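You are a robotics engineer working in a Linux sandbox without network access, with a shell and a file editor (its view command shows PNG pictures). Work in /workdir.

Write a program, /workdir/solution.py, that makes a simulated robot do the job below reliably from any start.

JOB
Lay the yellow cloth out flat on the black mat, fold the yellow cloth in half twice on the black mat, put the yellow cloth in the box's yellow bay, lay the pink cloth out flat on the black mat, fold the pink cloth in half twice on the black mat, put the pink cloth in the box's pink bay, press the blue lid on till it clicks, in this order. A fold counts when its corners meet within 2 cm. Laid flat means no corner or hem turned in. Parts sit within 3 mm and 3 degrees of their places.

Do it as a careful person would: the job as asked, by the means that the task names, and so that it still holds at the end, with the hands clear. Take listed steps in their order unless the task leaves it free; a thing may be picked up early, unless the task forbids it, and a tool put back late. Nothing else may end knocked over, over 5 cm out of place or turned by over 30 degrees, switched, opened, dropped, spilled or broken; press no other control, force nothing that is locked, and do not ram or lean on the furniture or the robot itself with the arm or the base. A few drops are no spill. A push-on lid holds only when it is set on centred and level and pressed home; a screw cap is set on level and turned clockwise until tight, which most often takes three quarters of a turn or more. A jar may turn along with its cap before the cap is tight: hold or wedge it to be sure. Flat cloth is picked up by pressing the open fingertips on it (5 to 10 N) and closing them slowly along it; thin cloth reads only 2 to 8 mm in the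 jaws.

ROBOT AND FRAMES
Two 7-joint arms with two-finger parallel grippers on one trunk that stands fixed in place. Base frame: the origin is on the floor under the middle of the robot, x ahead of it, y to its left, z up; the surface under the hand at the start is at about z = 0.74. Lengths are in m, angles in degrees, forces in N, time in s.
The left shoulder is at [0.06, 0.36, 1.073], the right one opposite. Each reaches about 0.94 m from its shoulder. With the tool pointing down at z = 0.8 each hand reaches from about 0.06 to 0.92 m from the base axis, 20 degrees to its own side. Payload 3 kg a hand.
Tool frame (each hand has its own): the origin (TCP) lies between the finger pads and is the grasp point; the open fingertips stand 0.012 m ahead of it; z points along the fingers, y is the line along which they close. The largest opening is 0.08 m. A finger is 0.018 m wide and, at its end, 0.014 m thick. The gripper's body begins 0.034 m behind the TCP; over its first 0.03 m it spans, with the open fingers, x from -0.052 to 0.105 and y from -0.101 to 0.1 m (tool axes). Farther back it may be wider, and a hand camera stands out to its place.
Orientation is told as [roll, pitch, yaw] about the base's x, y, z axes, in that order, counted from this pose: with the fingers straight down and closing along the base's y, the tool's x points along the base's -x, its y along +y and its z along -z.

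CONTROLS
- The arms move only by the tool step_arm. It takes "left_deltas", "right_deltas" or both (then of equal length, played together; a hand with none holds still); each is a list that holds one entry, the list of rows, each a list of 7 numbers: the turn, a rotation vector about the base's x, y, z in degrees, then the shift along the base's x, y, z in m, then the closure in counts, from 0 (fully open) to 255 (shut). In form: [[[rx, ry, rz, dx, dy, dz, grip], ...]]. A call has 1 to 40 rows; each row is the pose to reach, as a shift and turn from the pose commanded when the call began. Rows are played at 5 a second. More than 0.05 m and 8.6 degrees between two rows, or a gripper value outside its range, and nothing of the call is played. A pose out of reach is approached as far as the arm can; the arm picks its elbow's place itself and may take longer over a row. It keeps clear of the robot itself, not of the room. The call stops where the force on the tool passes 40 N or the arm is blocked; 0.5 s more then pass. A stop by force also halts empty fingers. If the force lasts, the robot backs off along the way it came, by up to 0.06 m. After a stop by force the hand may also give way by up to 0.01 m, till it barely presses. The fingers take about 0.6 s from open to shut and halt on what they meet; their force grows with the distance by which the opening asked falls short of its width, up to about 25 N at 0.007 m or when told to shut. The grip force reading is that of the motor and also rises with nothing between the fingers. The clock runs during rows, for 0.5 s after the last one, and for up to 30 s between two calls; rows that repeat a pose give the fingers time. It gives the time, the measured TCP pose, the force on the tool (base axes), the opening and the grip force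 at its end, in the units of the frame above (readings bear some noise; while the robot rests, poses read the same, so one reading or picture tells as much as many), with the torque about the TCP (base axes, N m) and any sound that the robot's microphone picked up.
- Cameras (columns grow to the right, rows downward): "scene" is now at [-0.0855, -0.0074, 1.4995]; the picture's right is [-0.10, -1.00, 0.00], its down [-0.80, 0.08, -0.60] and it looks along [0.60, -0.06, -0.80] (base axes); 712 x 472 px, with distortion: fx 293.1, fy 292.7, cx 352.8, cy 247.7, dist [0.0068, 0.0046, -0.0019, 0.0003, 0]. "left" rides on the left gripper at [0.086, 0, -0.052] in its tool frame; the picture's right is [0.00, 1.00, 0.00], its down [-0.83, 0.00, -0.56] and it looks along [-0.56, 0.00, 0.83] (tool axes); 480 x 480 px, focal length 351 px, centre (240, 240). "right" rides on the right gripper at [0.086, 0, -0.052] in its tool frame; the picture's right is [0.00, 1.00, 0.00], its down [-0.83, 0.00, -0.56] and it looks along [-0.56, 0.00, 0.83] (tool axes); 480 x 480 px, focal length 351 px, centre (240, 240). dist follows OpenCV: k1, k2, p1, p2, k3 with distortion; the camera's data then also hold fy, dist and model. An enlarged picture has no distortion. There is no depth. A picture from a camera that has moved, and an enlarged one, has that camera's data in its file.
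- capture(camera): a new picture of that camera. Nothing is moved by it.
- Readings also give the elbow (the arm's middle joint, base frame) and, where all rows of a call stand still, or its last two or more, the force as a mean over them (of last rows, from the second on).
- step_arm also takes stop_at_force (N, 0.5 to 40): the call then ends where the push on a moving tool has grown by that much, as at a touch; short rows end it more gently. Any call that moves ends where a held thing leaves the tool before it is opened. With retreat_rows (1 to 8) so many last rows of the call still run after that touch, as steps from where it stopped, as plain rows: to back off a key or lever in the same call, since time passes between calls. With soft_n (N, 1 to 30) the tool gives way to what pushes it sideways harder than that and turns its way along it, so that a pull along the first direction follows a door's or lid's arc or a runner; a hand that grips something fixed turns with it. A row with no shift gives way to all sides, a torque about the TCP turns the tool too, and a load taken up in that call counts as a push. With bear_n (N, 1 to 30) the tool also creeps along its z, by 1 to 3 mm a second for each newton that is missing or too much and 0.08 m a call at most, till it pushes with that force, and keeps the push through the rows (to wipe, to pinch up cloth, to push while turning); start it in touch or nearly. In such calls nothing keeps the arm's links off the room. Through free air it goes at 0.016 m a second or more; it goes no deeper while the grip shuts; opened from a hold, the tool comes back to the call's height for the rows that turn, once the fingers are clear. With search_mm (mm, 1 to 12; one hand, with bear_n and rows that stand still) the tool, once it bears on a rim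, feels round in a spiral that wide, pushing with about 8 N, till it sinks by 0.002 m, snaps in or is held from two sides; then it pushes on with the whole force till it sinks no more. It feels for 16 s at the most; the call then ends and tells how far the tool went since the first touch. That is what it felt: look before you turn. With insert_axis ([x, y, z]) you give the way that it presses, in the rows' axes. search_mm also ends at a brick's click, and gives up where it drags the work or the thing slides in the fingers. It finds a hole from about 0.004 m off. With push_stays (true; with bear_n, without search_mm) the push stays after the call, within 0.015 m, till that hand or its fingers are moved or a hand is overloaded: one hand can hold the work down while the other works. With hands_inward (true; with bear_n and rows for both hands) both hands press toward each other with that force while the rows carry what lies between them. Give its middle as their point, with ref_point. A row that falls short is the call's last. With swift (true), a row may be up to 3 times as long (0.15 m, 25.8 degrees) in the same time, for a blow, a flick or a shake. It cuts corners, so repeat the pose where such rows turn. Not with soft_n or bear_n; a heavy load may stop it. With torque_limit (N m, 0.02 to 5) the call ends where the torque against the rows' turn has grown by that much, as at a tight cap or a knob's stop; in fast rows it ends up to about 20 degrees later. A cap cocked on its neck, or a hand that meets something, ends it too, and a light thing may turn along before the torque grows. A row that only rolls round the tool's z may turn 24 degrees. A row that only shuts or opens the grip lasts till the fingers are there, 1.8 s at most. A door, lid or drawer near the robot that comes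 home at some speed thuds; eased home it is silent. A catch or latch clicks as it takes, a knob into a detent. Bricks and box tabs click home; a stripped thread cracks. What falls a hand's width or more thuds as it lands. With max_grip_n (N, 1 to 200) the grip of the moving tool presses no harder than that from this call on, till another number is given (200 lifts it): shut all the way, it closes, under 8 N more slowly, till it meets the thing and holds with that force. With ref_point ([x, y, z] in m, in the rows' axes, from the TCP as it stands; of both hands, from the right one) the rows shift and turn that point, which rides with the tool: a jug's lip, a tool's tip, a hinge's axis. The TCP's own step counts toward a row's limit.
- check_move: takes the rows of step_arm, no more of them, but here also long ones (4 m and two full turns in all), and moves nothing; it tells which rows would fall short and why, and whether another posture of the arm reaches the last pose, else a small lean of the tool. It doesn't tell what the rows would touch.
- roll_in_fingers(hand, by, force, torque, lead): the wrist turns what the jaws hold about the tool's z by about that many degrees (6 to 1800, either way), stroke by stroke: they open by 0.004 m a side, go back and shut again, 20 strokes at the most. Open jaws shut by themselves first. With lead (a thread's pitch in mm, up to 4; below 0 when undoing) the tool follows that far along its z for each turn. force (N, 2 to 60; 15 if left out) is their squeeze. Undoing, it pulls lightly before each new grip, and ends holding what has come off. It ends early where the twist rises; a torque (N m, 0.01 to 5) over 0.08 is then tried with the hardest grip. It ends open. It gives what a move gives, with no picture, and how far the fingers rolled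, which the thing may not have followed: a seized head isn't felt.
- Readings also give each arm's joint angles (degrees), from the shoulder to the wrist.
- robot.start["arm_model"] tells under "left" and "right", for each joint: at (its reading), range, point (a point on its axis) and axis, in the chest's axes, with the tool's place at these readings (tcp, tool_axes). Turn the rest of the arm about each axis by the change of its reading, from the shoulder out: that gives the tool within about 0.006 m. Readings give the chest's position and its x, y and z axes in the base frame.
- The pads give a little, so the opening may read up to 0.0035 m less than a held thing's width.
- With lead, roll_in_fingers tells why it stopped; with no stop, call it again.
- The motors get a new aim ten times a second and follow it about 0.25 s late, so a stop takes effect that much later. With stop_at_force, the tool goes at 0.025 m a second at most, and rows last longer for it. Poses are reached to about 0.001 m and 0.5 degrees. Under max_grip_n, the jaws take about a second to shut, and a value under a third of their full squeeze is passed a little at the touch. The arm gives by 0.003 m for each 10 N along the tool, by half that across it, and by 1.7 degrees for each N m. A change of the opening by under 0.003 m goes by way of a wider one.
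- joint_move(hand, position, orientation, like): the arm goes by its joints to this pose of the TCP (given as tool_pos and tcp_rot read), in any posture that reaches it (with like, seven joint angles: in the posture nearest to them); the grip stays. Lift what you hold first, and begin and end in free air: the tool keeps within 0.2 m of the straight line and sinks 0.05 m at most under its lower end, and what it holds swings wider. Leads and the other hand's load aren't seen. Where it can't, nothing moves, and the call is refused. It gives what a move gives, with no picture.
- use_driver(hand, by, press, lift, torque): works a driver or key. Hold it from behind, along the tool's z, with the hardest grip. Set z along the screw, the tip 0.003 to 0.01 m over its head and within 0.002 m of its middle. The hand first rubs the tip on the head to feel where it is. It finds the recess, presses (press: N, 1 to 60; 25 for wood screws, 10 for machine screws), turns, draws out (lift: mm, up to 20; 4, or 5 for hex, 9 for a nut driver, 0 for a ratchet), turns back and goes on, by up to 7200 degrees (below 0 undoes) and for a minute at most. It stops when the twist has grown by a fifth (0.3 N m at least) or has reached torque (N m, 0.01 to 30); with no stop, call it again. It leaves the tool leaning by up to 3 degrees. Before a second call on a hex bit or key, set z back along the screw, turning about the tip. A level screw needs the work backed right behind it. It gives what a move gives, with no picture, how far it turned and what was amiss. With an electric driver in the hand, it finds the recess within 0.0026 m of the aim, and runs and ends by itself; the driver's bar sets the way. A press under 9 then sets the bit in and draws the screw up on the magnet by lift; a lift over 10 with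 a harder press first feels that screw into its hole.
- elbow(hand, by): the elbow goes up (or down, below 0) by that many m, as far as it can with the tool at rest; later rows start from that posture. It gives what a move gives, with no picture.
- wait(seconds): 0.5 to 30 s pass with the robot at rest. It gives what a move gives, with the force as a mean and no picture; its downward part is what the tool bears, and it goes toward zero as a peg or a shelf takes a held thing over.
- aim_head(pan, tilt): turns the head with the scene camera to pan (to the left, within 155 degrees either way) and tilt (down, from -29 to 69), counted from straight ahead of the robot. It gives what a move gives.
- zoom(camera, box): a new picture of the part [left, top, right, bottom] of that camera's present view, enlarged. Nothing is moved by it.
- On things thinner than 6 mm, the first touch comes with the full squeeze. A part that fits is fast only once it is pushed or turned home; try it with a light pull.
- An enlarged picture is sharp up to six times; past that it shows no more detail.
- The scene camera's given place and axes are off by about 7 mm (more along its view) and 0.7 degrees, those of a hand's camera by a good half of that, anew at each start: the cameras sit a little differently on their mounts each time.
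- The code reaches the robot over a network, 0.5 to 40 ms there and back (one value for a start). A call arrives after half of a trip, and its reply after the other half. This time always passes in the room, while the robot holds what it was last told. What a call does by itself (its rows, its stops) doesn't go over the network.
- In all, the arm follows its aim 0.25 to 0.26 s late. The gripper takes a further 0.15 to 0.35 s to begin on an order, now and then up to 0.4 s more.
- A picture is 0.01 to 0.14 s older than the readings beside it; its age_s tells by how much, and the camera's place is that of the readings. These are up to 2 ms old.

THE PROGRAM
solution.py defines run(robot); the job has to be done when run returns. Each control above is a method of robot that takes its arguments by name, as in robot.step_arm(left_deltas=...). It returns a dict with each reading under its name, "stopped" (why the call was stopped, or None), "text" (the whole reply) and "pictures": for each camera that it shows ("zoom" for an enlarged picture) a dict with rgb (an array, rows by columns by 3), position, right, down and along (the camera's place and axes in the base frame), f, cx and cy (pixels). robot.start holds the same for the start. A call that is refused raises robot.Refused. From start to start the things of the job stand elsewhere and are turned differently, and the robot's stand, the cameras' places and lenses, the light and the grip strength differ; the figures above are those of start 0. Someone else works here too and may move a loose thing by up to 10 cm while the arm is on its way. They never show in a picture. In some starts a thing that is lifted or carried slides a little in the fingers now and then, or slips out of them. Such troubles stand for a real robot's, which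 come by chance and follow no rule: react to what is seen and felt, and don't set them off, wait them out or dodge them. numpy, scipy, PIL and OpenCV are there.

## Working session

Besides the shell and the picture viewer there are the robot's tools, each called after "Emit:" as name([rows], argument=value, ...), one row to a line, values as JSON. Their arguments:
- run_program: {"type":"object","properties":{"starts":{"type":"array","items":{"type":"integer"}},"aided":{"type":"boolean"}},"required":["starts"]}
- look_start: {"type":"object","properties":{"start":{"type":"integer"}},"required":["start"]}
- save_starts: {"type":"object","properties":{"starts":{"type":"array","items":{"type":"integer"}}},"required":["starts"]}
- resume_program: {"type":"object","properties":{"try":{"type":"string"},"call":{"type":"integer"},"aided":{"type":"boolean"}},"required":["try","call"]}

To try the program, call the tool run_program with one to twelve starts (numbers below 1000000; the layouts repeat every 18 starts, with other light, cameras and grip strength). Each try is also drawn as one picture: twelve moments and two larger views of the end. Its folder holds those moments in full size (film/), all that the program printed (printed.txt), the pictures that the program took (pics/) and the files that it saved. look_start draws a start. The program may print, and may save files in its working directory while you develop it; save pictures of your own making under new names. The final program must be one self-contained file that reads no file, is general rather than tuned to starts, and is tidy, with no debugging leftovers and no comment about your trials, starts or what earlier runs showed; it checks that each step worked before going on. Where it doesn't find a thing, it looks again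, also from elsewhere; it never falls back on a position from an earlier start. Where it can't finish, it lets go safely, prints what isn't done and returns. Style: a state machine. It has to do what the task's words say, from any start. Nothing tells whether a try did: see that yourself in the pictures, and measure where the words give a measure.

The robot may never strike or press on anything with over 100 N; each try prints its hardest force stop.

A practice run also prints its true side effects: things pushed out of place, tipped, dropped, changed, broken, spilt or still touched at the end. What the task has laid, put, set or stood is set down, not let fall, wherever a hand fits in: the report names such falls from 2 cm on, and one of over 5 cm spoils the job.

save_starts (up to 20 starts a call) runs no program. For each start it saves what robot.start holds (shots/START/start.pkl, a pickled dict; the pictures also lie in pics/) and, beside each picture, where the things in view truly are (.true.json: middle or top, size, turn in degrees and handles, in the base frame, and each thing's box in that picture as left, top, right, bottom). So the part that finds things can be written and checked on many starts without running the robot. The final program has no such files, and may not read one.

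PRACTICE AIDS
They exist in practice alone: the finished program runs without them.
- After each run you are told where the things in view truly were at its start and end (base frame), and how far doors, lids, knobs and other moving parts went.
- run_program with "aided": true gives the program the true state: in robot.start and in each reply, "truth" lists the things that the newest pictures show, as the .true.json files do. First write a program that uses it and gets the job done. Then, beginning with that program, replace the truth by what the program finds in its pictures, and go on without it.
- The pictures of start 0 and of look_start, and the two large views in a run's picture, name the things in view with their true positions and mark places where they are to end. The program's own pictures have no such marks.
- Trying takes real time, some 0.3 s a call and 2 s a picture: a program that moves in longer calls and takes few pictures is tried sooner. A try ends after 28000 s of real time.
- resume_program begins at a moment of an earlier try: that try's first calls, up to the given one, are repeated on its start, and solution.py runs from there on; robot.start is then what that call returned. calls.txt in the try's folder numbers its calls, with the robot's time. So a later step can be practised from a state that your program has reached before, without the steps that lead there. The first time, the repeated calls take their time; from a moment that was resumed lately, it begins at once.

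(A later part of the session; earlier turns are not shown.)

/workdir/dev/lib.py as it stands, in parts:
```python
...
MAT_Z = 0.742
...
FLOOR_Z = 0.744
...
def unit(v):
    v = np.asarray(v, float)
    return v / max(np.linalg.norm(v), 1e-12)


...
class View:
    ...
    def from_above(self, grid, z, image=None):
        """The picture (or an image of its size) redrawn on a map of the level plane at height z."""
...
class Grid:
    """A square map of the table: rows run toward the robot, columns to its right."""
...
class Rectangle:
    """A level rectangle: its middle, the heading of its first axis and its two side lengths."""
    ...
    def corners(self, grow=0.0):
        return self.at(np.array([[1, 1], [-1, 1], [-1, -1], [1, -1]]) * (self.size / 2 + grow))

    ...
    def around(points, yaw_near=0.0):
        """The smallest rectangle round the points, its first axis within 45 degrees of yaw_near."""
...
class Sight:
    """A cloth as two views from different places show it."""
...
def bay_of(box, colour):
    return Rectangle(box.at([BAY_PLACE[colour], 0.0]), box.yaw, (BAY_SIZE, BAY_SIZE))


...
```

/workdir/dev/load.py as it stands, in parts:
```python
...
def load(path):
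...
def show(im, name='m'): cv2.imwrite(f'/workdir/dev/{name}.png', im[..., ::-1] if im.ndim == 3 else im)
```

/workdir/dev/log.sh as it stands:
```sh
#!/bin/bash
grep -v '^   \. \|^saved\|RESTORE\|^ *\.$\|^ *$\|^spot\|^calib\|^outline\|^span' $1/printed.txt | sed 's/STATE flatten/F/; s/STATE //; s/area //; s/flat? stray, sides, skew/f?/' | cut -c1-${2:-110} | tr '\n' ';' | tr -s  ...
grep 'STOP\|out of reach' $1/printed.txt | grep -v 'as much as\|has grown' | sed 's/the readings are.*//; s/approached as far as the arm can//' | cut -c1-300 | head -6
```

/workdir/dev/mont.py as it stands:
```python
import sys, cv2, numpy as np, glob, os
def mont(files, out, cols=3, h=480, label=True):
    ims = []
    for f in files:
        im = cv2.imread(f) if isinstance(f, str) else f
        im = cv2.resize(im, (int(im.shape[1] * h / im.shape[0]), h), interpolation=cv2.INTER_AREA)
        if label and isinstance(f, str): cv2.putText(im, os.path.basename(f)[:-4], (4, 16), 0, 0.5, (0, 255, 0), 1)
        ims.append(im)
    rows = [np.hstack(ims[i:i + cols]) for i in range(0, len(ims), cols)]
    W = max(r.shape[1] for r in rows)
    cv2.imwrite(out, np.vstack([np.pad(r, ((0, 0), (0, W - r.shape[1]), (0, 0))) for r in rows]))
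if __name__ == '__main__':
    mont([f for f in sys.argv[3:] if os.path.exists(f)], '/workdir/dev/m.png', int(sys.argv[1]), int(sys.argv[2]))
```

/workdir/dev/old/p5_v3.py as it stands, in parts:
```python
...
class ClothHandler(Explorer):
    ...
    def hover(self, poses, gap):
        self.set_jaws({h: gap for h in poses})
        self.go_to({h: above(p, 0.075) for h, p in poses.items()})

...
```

View /workdir/dev/m.png

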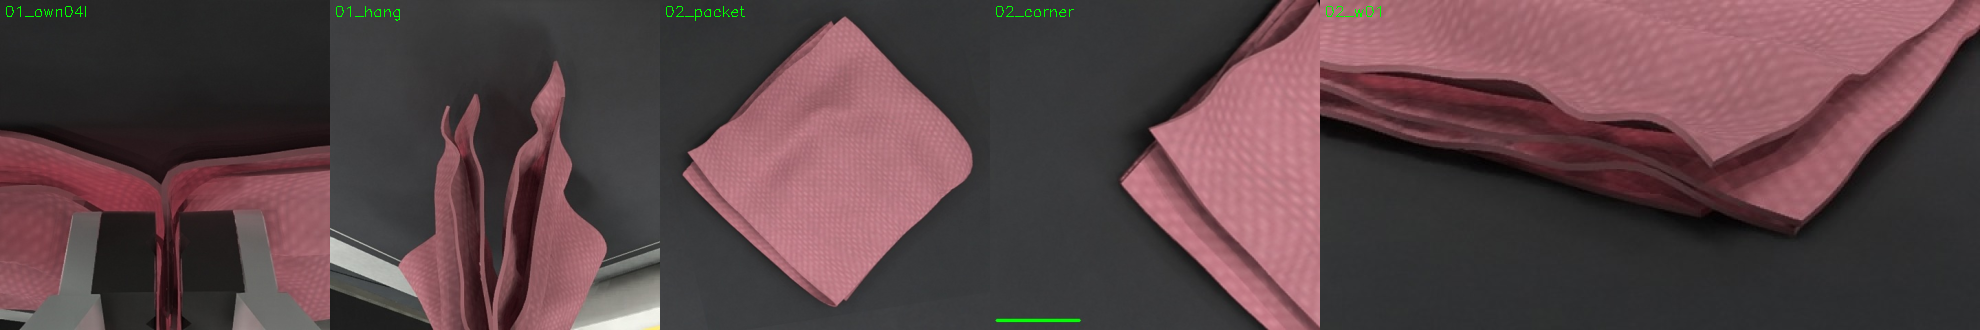

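```bash
cd /workdir/dev; ./log.sh ../runs/042_start4 70 | cut -c1-2500; python3 mont.py 7 280 $(ls -tr ../runs/042_start4/*.jpg | head -21)
```

```text
survey 1 t 0;begin_cloth 1 t 13;F 1 t 21; drag 2;widths [0.0068];widths+ [0.0022];lifted [0.0023];F 2 t 49; 0.0277 [0.3116 0.1355] yaw 40 fill 0.656 at [0.639 0.05 ]; spread 3;widths [0.0101, 0.0002];widths+ [0.008, 0.0002];lifted [0.0034, 0.0002];widths [0.0025];lifted [0.0027];F 3 t 96; 0.0283 [0.1676 0.3201] yaw -1 fill 0.528 at [0.648 0.079]; spread 4;widths [0.0026, 0.0026];lifted [0.0026, 0.0026];F 4 t 127; 0.0549 [0.2443 0.2541] yaw -1 fill 0.884 at [0.687 0.074]; slide 5;F 5 t 145; 0.0636 [0.2578 0.2573] yaw 4 fill 0.959 at [0.626 0.077]; f? 0.0203 [0.2477, 0.2301, 0.2555, 0.253] 0.0086 [0.95, 0.11, 0.96,; slide 6;F 6 t 161; 0.0637 [0.2588 0.2586] yaw 3 fill 0.952 at [0.656 0.072]; f? 0.0221 [0.2503, 0.2295, 0.2553, 0.2551] 0.0074 [0.94, 0.1, 0.95,; slide 7;F 7 t 175; 0.0641 [0.2605 0.257 ] yaw 0 fill 0.958 at [0.671 0.072]; f? 0.0224 [0.2513, 0.2299, 0.255, 0.2559] 0.0096 [0.95, 0.15, 0.96,; spread 8;widths [0.0024, 0.0027];lifted [0.0024, 0.0026];F 8 t 202; 0.0554 [0.2264 0.2576] yaw 0 fill 0.950 at [0.689 0.073]; f? 0.0215 [0.252, 0.184, 0.2525, 0.2166] 0.0078 [0.27, 0.1, 0.96, 0; slide 9;F 9 t 220; 0.0645 [0.2558 0.258 ] yaw 4 fill 0.977 at [0.625 0.076]; f? 0.0213 [0.2523, 0.2302, 0.2563, 0.2489] 0.0179 [0.96, 0.14, 0.95; slide 10;F 10 t 235; 0.0648 [0.2581 0.2588] yaw 0 fill 0.970 at [0.663 0.072]; f? 0.0235 [0.2556, 0.2307, 0.2566, 0.2542] 0.0165 [0.97, 0.09, 0.96; slide 11;F 11 t 250; 0.0647 [0.257 0.2594] yaw 4 fill 0.970 at [0.626 0.077]; f? 0.0218 [0.2555, 0.2318, 0.2574, 0.2516] 0.018 [0.94, 0.13, 0.96,; spread 12;widths [0.0025, 0.0028];lifted [0.0025, 0.0024];F 12 t 280; 0.0550 [0.2214 0.2576] yaw 0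 fill 0.964 at [0.687 0.068]; slide 13;F 13 t 297; 0.0645 [0.2565 0.2575] yaw 4 fill 0.977 at [0.625 0.078]; f? 0.0205 [0.2512, 0.2305, 0.2547, 0.2518] 0.0162 [0.95, 0.11, 0.96; slide 14;F 14 t 312; 0.0645 [0.2572 0.2578] yaw 1 fill 0.972 at [0.659 0.074]; f? 0.0206 [0.254, 0.2321, 0.2537, 0.253] 0.0169 [0.96, 0.13, 0.96, ; slide 15;F 15 t 326; 0.0647 [0.258 0.2576] yaw 1 fill 0.974 at [0.671 0.072]; f? 0.0212 [0.2541, 0.231, 0.255, 0.2545] 0.0163 [0.97, 0.11, 0.95, ; spread 16;widths [0.0026, 0.0028];lifted [0.0026, 0.0027];F 16 t 357; 0.0549 [0.2274 0.2581] yaw 1 fill 0.935 at [0.689 0.067]; slide 17;F 17 t 373; 0.0644 [0.2568 0.2581] yaw 4 fill 0.972 at [0.626 0.076]; f? 0.0208 [0.2527, 0.2304, 0.2578, 0.2497] 0.0179 [0.97, 0.13, 0.95; slide 18;F 18 t 390; 0.0646 [0.2582 0.2581] yaw 2 fill 0.970 at [0.66 0.065]; f? 0.0213 [0.2546, 0.2325

   . t=111.8 r195 L [0.703, 0.116, 0.757] [0, 0, -132] F[1, 0, 2] w0.0208 g0 R [0.578, -0.059, 0.754] [0, 0, 68] F[-1, 1, 0] w0.0354 g0 {'bear_n': 5, 'max_grip_n': 9} STOP:stopped in row 1 (right hand): the force on the tool passed its limit at 40 N (
```

View /workdir/dev/m.png

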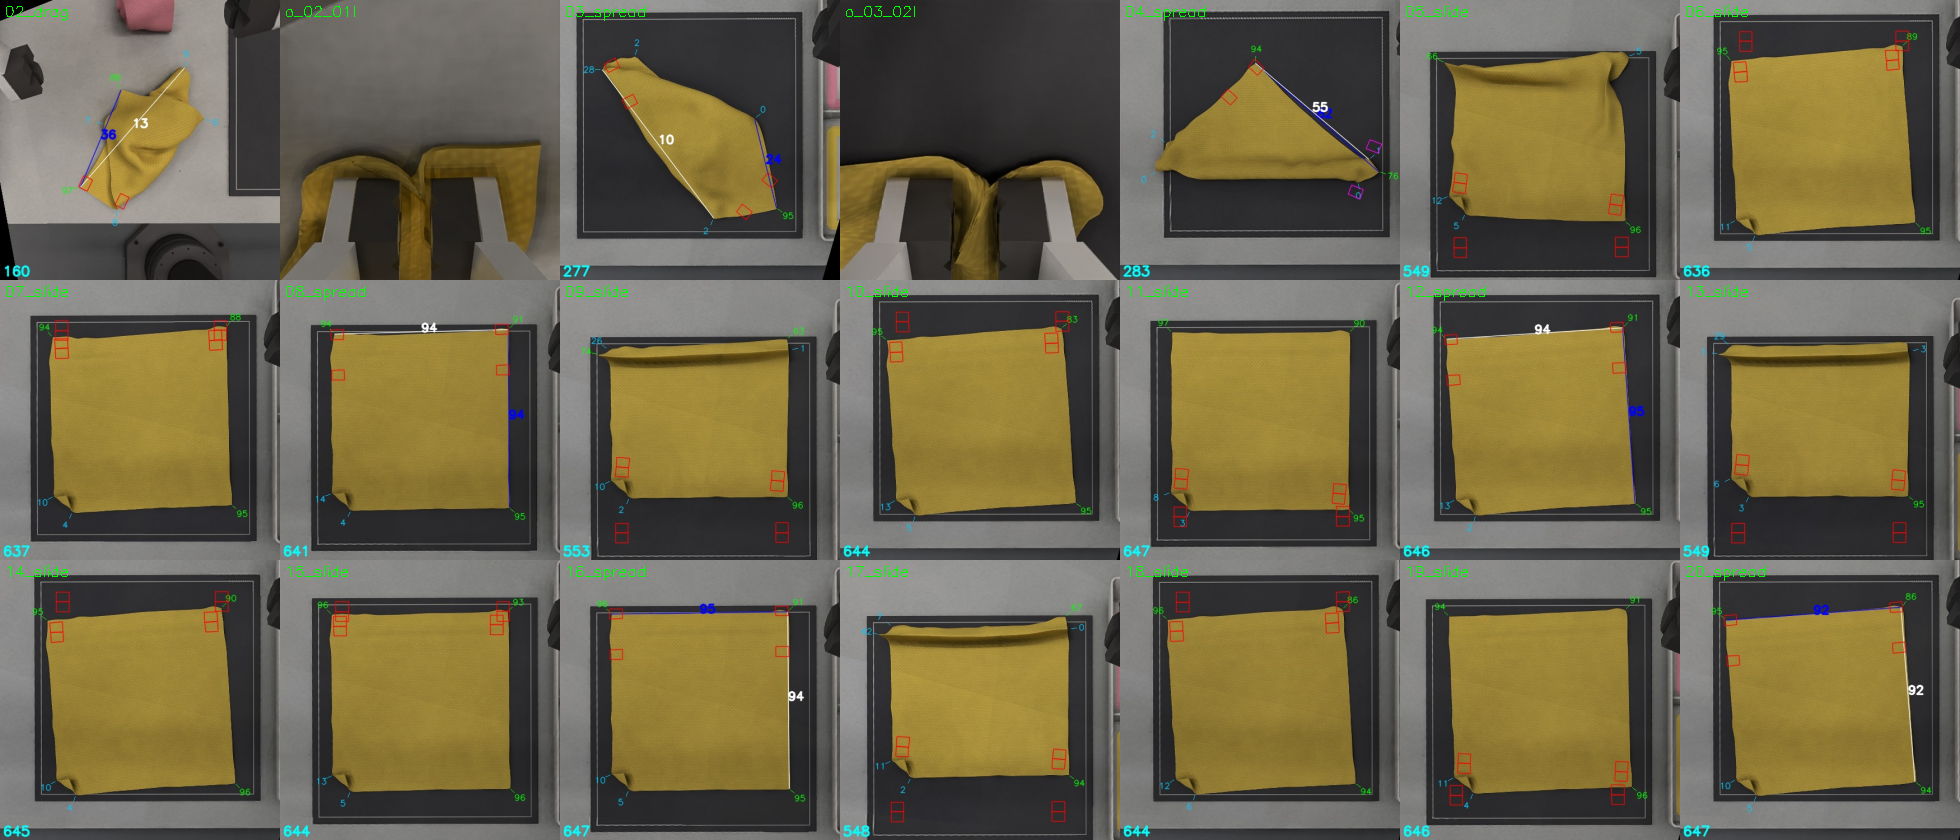

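```bash
cd /workdir/dev; cat load.py; ls ../runs/042_start4/*.pkl | head -30 | xargs -n1 basename | tr '\n' ' '; cat > t4.py <<'EOF'
from load import *
ims = []
for n in ("05", "07", "12", "20"):
    d = load(f"../runs/042_start4/{n}_sight.pkl"); s = Sight(d["views"], d["colour"])
    c = Rectangle.around(s.edge, 0).corners()[1]; c = c + unit(s.centre - c) * 0.022
    for v in d["views"]: ims.append(v.from_above(Grid(c, 0.03, 0.0002), MAT_Z + 0.004))
cv2.imwrite("m.png", np.vstack([np.hstack(ims[0::2]), np.hstack(ims[1::2])])[..., ::-1])
EOF
python3 t4.py
```

```text
import pickle, cv2, numpy as np
import lib
def load(path):
    def back(o):
        if isinstance(o, tuple) and len(o) == 2 and o[0] == 'View':
            v = lib.View.__new__(lib.View); v.__dict__.update(o[1]); v.rgb = cv2.imdecode(v.rgb, 1); return v
        if isinstance(o, tuple) and len(o) == 2 and o[0] == 'Rect':
            v = lib.Rectangle.__new__(lib.Rectangle); v.__dict__.update(o[1]); return v
        if isinstance(o, (list, tuple)): return [back(i) for i in o]
        if isinstance(o, dict): return {k: back(v) for k, v in o.items()}
        return o
    return back(pickle.load(open(path, 'rb')))
def show(im, name='m'): cv2.imwrite(f'/workdir/dev/{name}.png', im[..., ::-1] if im.ndim == 3 else im)
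01_box.pkl 02_sight.pkl 03_sight.pkl 04_sight.pkl 05_sight.pkl 06_sight.pkl 07_sight.pkl 08_sight.pkl 09_sight.pkl 10_sight.pkl 11_sight.pkl 12_sight.pkl 13_sight.pkl 14_sight.pkl 15_sight.pkl 16_sight.pkl 17_sight.pkl 18_sight.pkl 19_sight.pkl 20_sight.pkl 21_sight.pkl 22_sight.pkl 23_sight.pkl 24_sight.pkl 25_sight.pkl 26_sight.pkl 27_sight.pkl 28_sight.pkl 29_sight.pkl 30_sight.pkl Traceback (most recent call last):
  File "/workdir/dev/t4.py", line 4, in <module>
    d = load(f"../runs/042_start4/{n}_sight.pkl"); s = Sight(d["views"], d["colour"])
                                                       ^^^^^
NameError: name 'Sight' is not defined
```

View /workdir/dev/m.png

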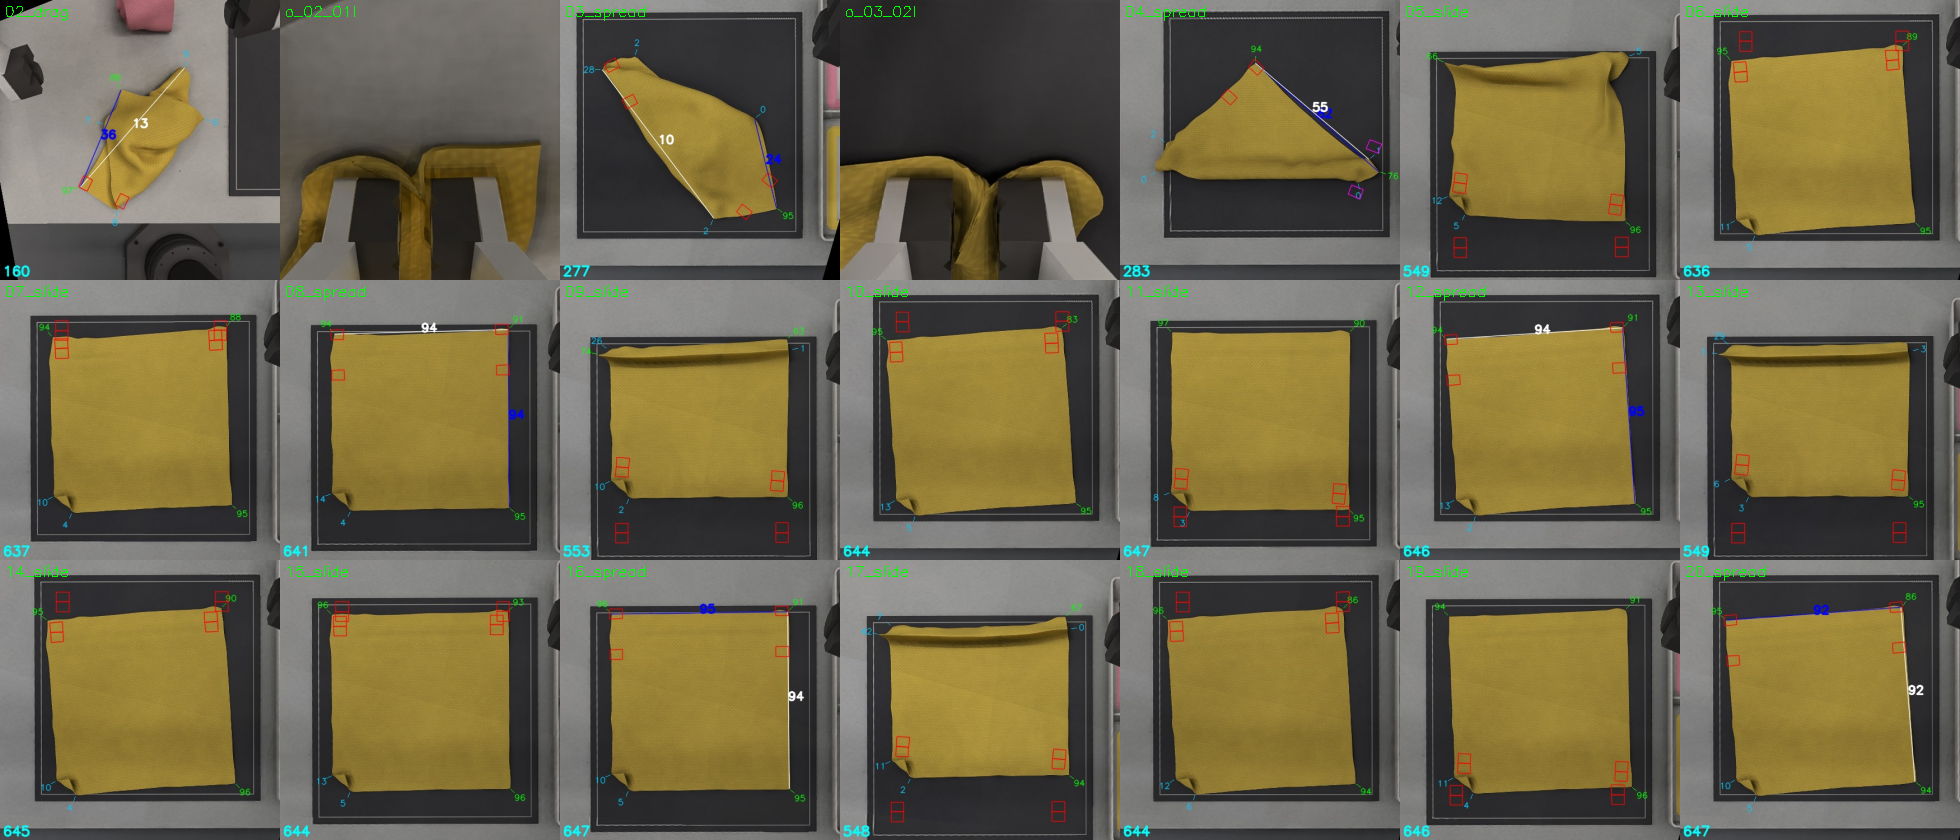

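```bash
cd /workdir/dev; sed -i '1s/.*/from load import *\nfrom lib import */' t4.py; rm m.png; python3 t4.py
```

```text
(no output)
```

View /workdir/dev/m.png

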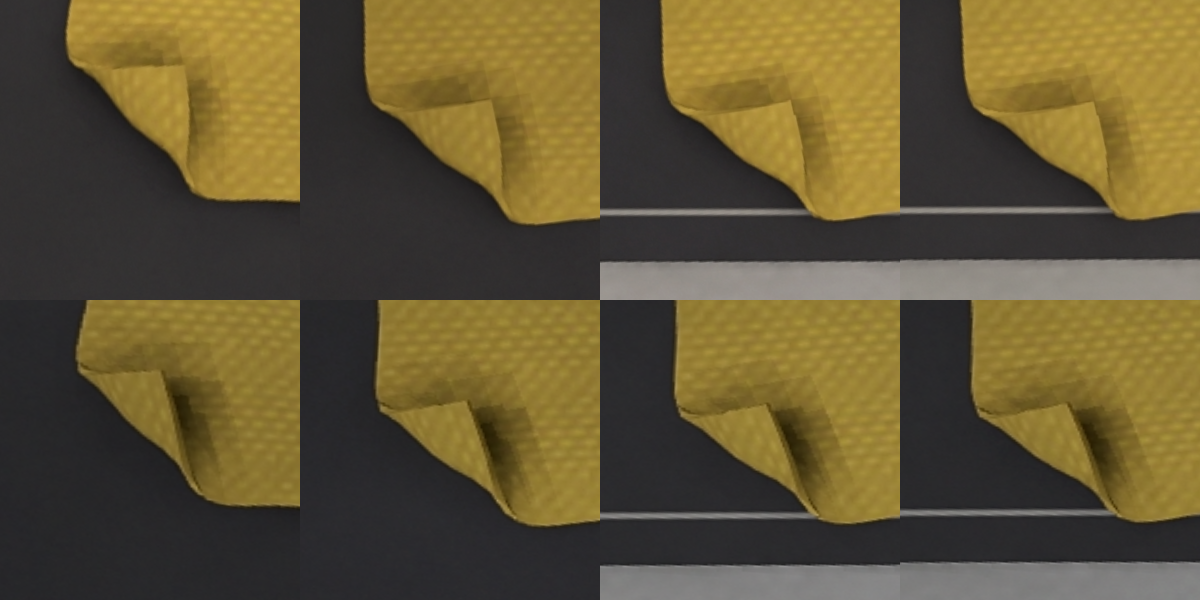

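```bash
cd /workdir/dev; cat > t5.py <<'EOF'
from load import *
from lib import *
import glob
d = load(glob.glob("../runs/056_start1/*inbay.pkl")[0]); b = bay_of(d["box"], "pink"); g = Grid(b.centre, 0.11, 0.0005)
ims = [d["fine"].from_above(g, FLOOR_Z + 0.004)]
d2 = load("../runs/055_start1/02_box.pkl"); ims.append(cv2.resize(d2["fine"].rgb, (440, 440)))
h = load(glob.glob("../runs/056_start1/*hover.pkl")[0]); ims.append(cv2.resize(h["whole"].rgb, (440, 440)))
show(np.hstack(ims))
EOF
rm m.png; python3 t5.py; awk '$2>159 && $2<163' ../runs/042_start4/calls.txt | tr '\n' ';'; grep -A12 'STATE close_box' ../runs/056_start1/printed.txt | cut -c1-200 | head -30
```

```text
131 159.7 s step_arm;132 161.0 s step_arm;STATE close_box 1 t 429
   . t=430.6 r302 L [0.45, 0.481, 1.078] [0, 0, 0] F[0, 0, 0] w0.0799 g0 R [0.594, -0.202, 1.045] [0, 34, 0] F[0, 0, 0] w0.0793 g0 {'swift': True} 
spot 0.9305
saved 06_box real 306
outline [0.5538, -0.2037] 0.217 [0.3441, 0.1705] [24, 24, 24, 19]
   . t=434.3 r308 L [0.45, 0.481, 1.077] [0, 0, 0] F[0, 1, 0] w0.0799 g0 R [0.449, -0.478, 1.078] [0, 0, 0] F[0, 1, 1] w0.0793 g0 {'swift': True} 
   . t=435.9 r311 L [0.451, 0.482, 1.078] [0, 0, 0] F[0, 0, 0] w0.0799 g0 R [0.583, -0.399, 1.011] [0, 34, -3] F[0, 0, 0] w0.0793 g0 {'swift': True} 
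saved 07_lid real 311
outline [0.5537, -0.4107] -2.6719 [0.3503, 0.1766] [24, 24, 24, 24]
   . t=437.2 r313 L [0.451, 0.481, 1.078] [0, 0, 0] F[0, 0, 0] w0.0799 g0 R [0.583, -0.399, 1.011] [0, 34, -3] F[0, 0, -1] w0.0596 g0 {'max_grip_n': 200} 
   . t=438.7 r314 L [0.45, 0.481, 1.078] [0, 0, 0] F[0, 0, 0] w0.0799 g0 R [0.554, -0.411, 0.878] [0, 0, -3] F[0, 0, 1] w0.0596 g0 {'swift': True} 
lies_at [0.6505, 0.6572, 0.4917, 0.649, 0.6578, 0.3045, 0.6066, 0.6087, 0.6064]
saved 08_hover real 315
```

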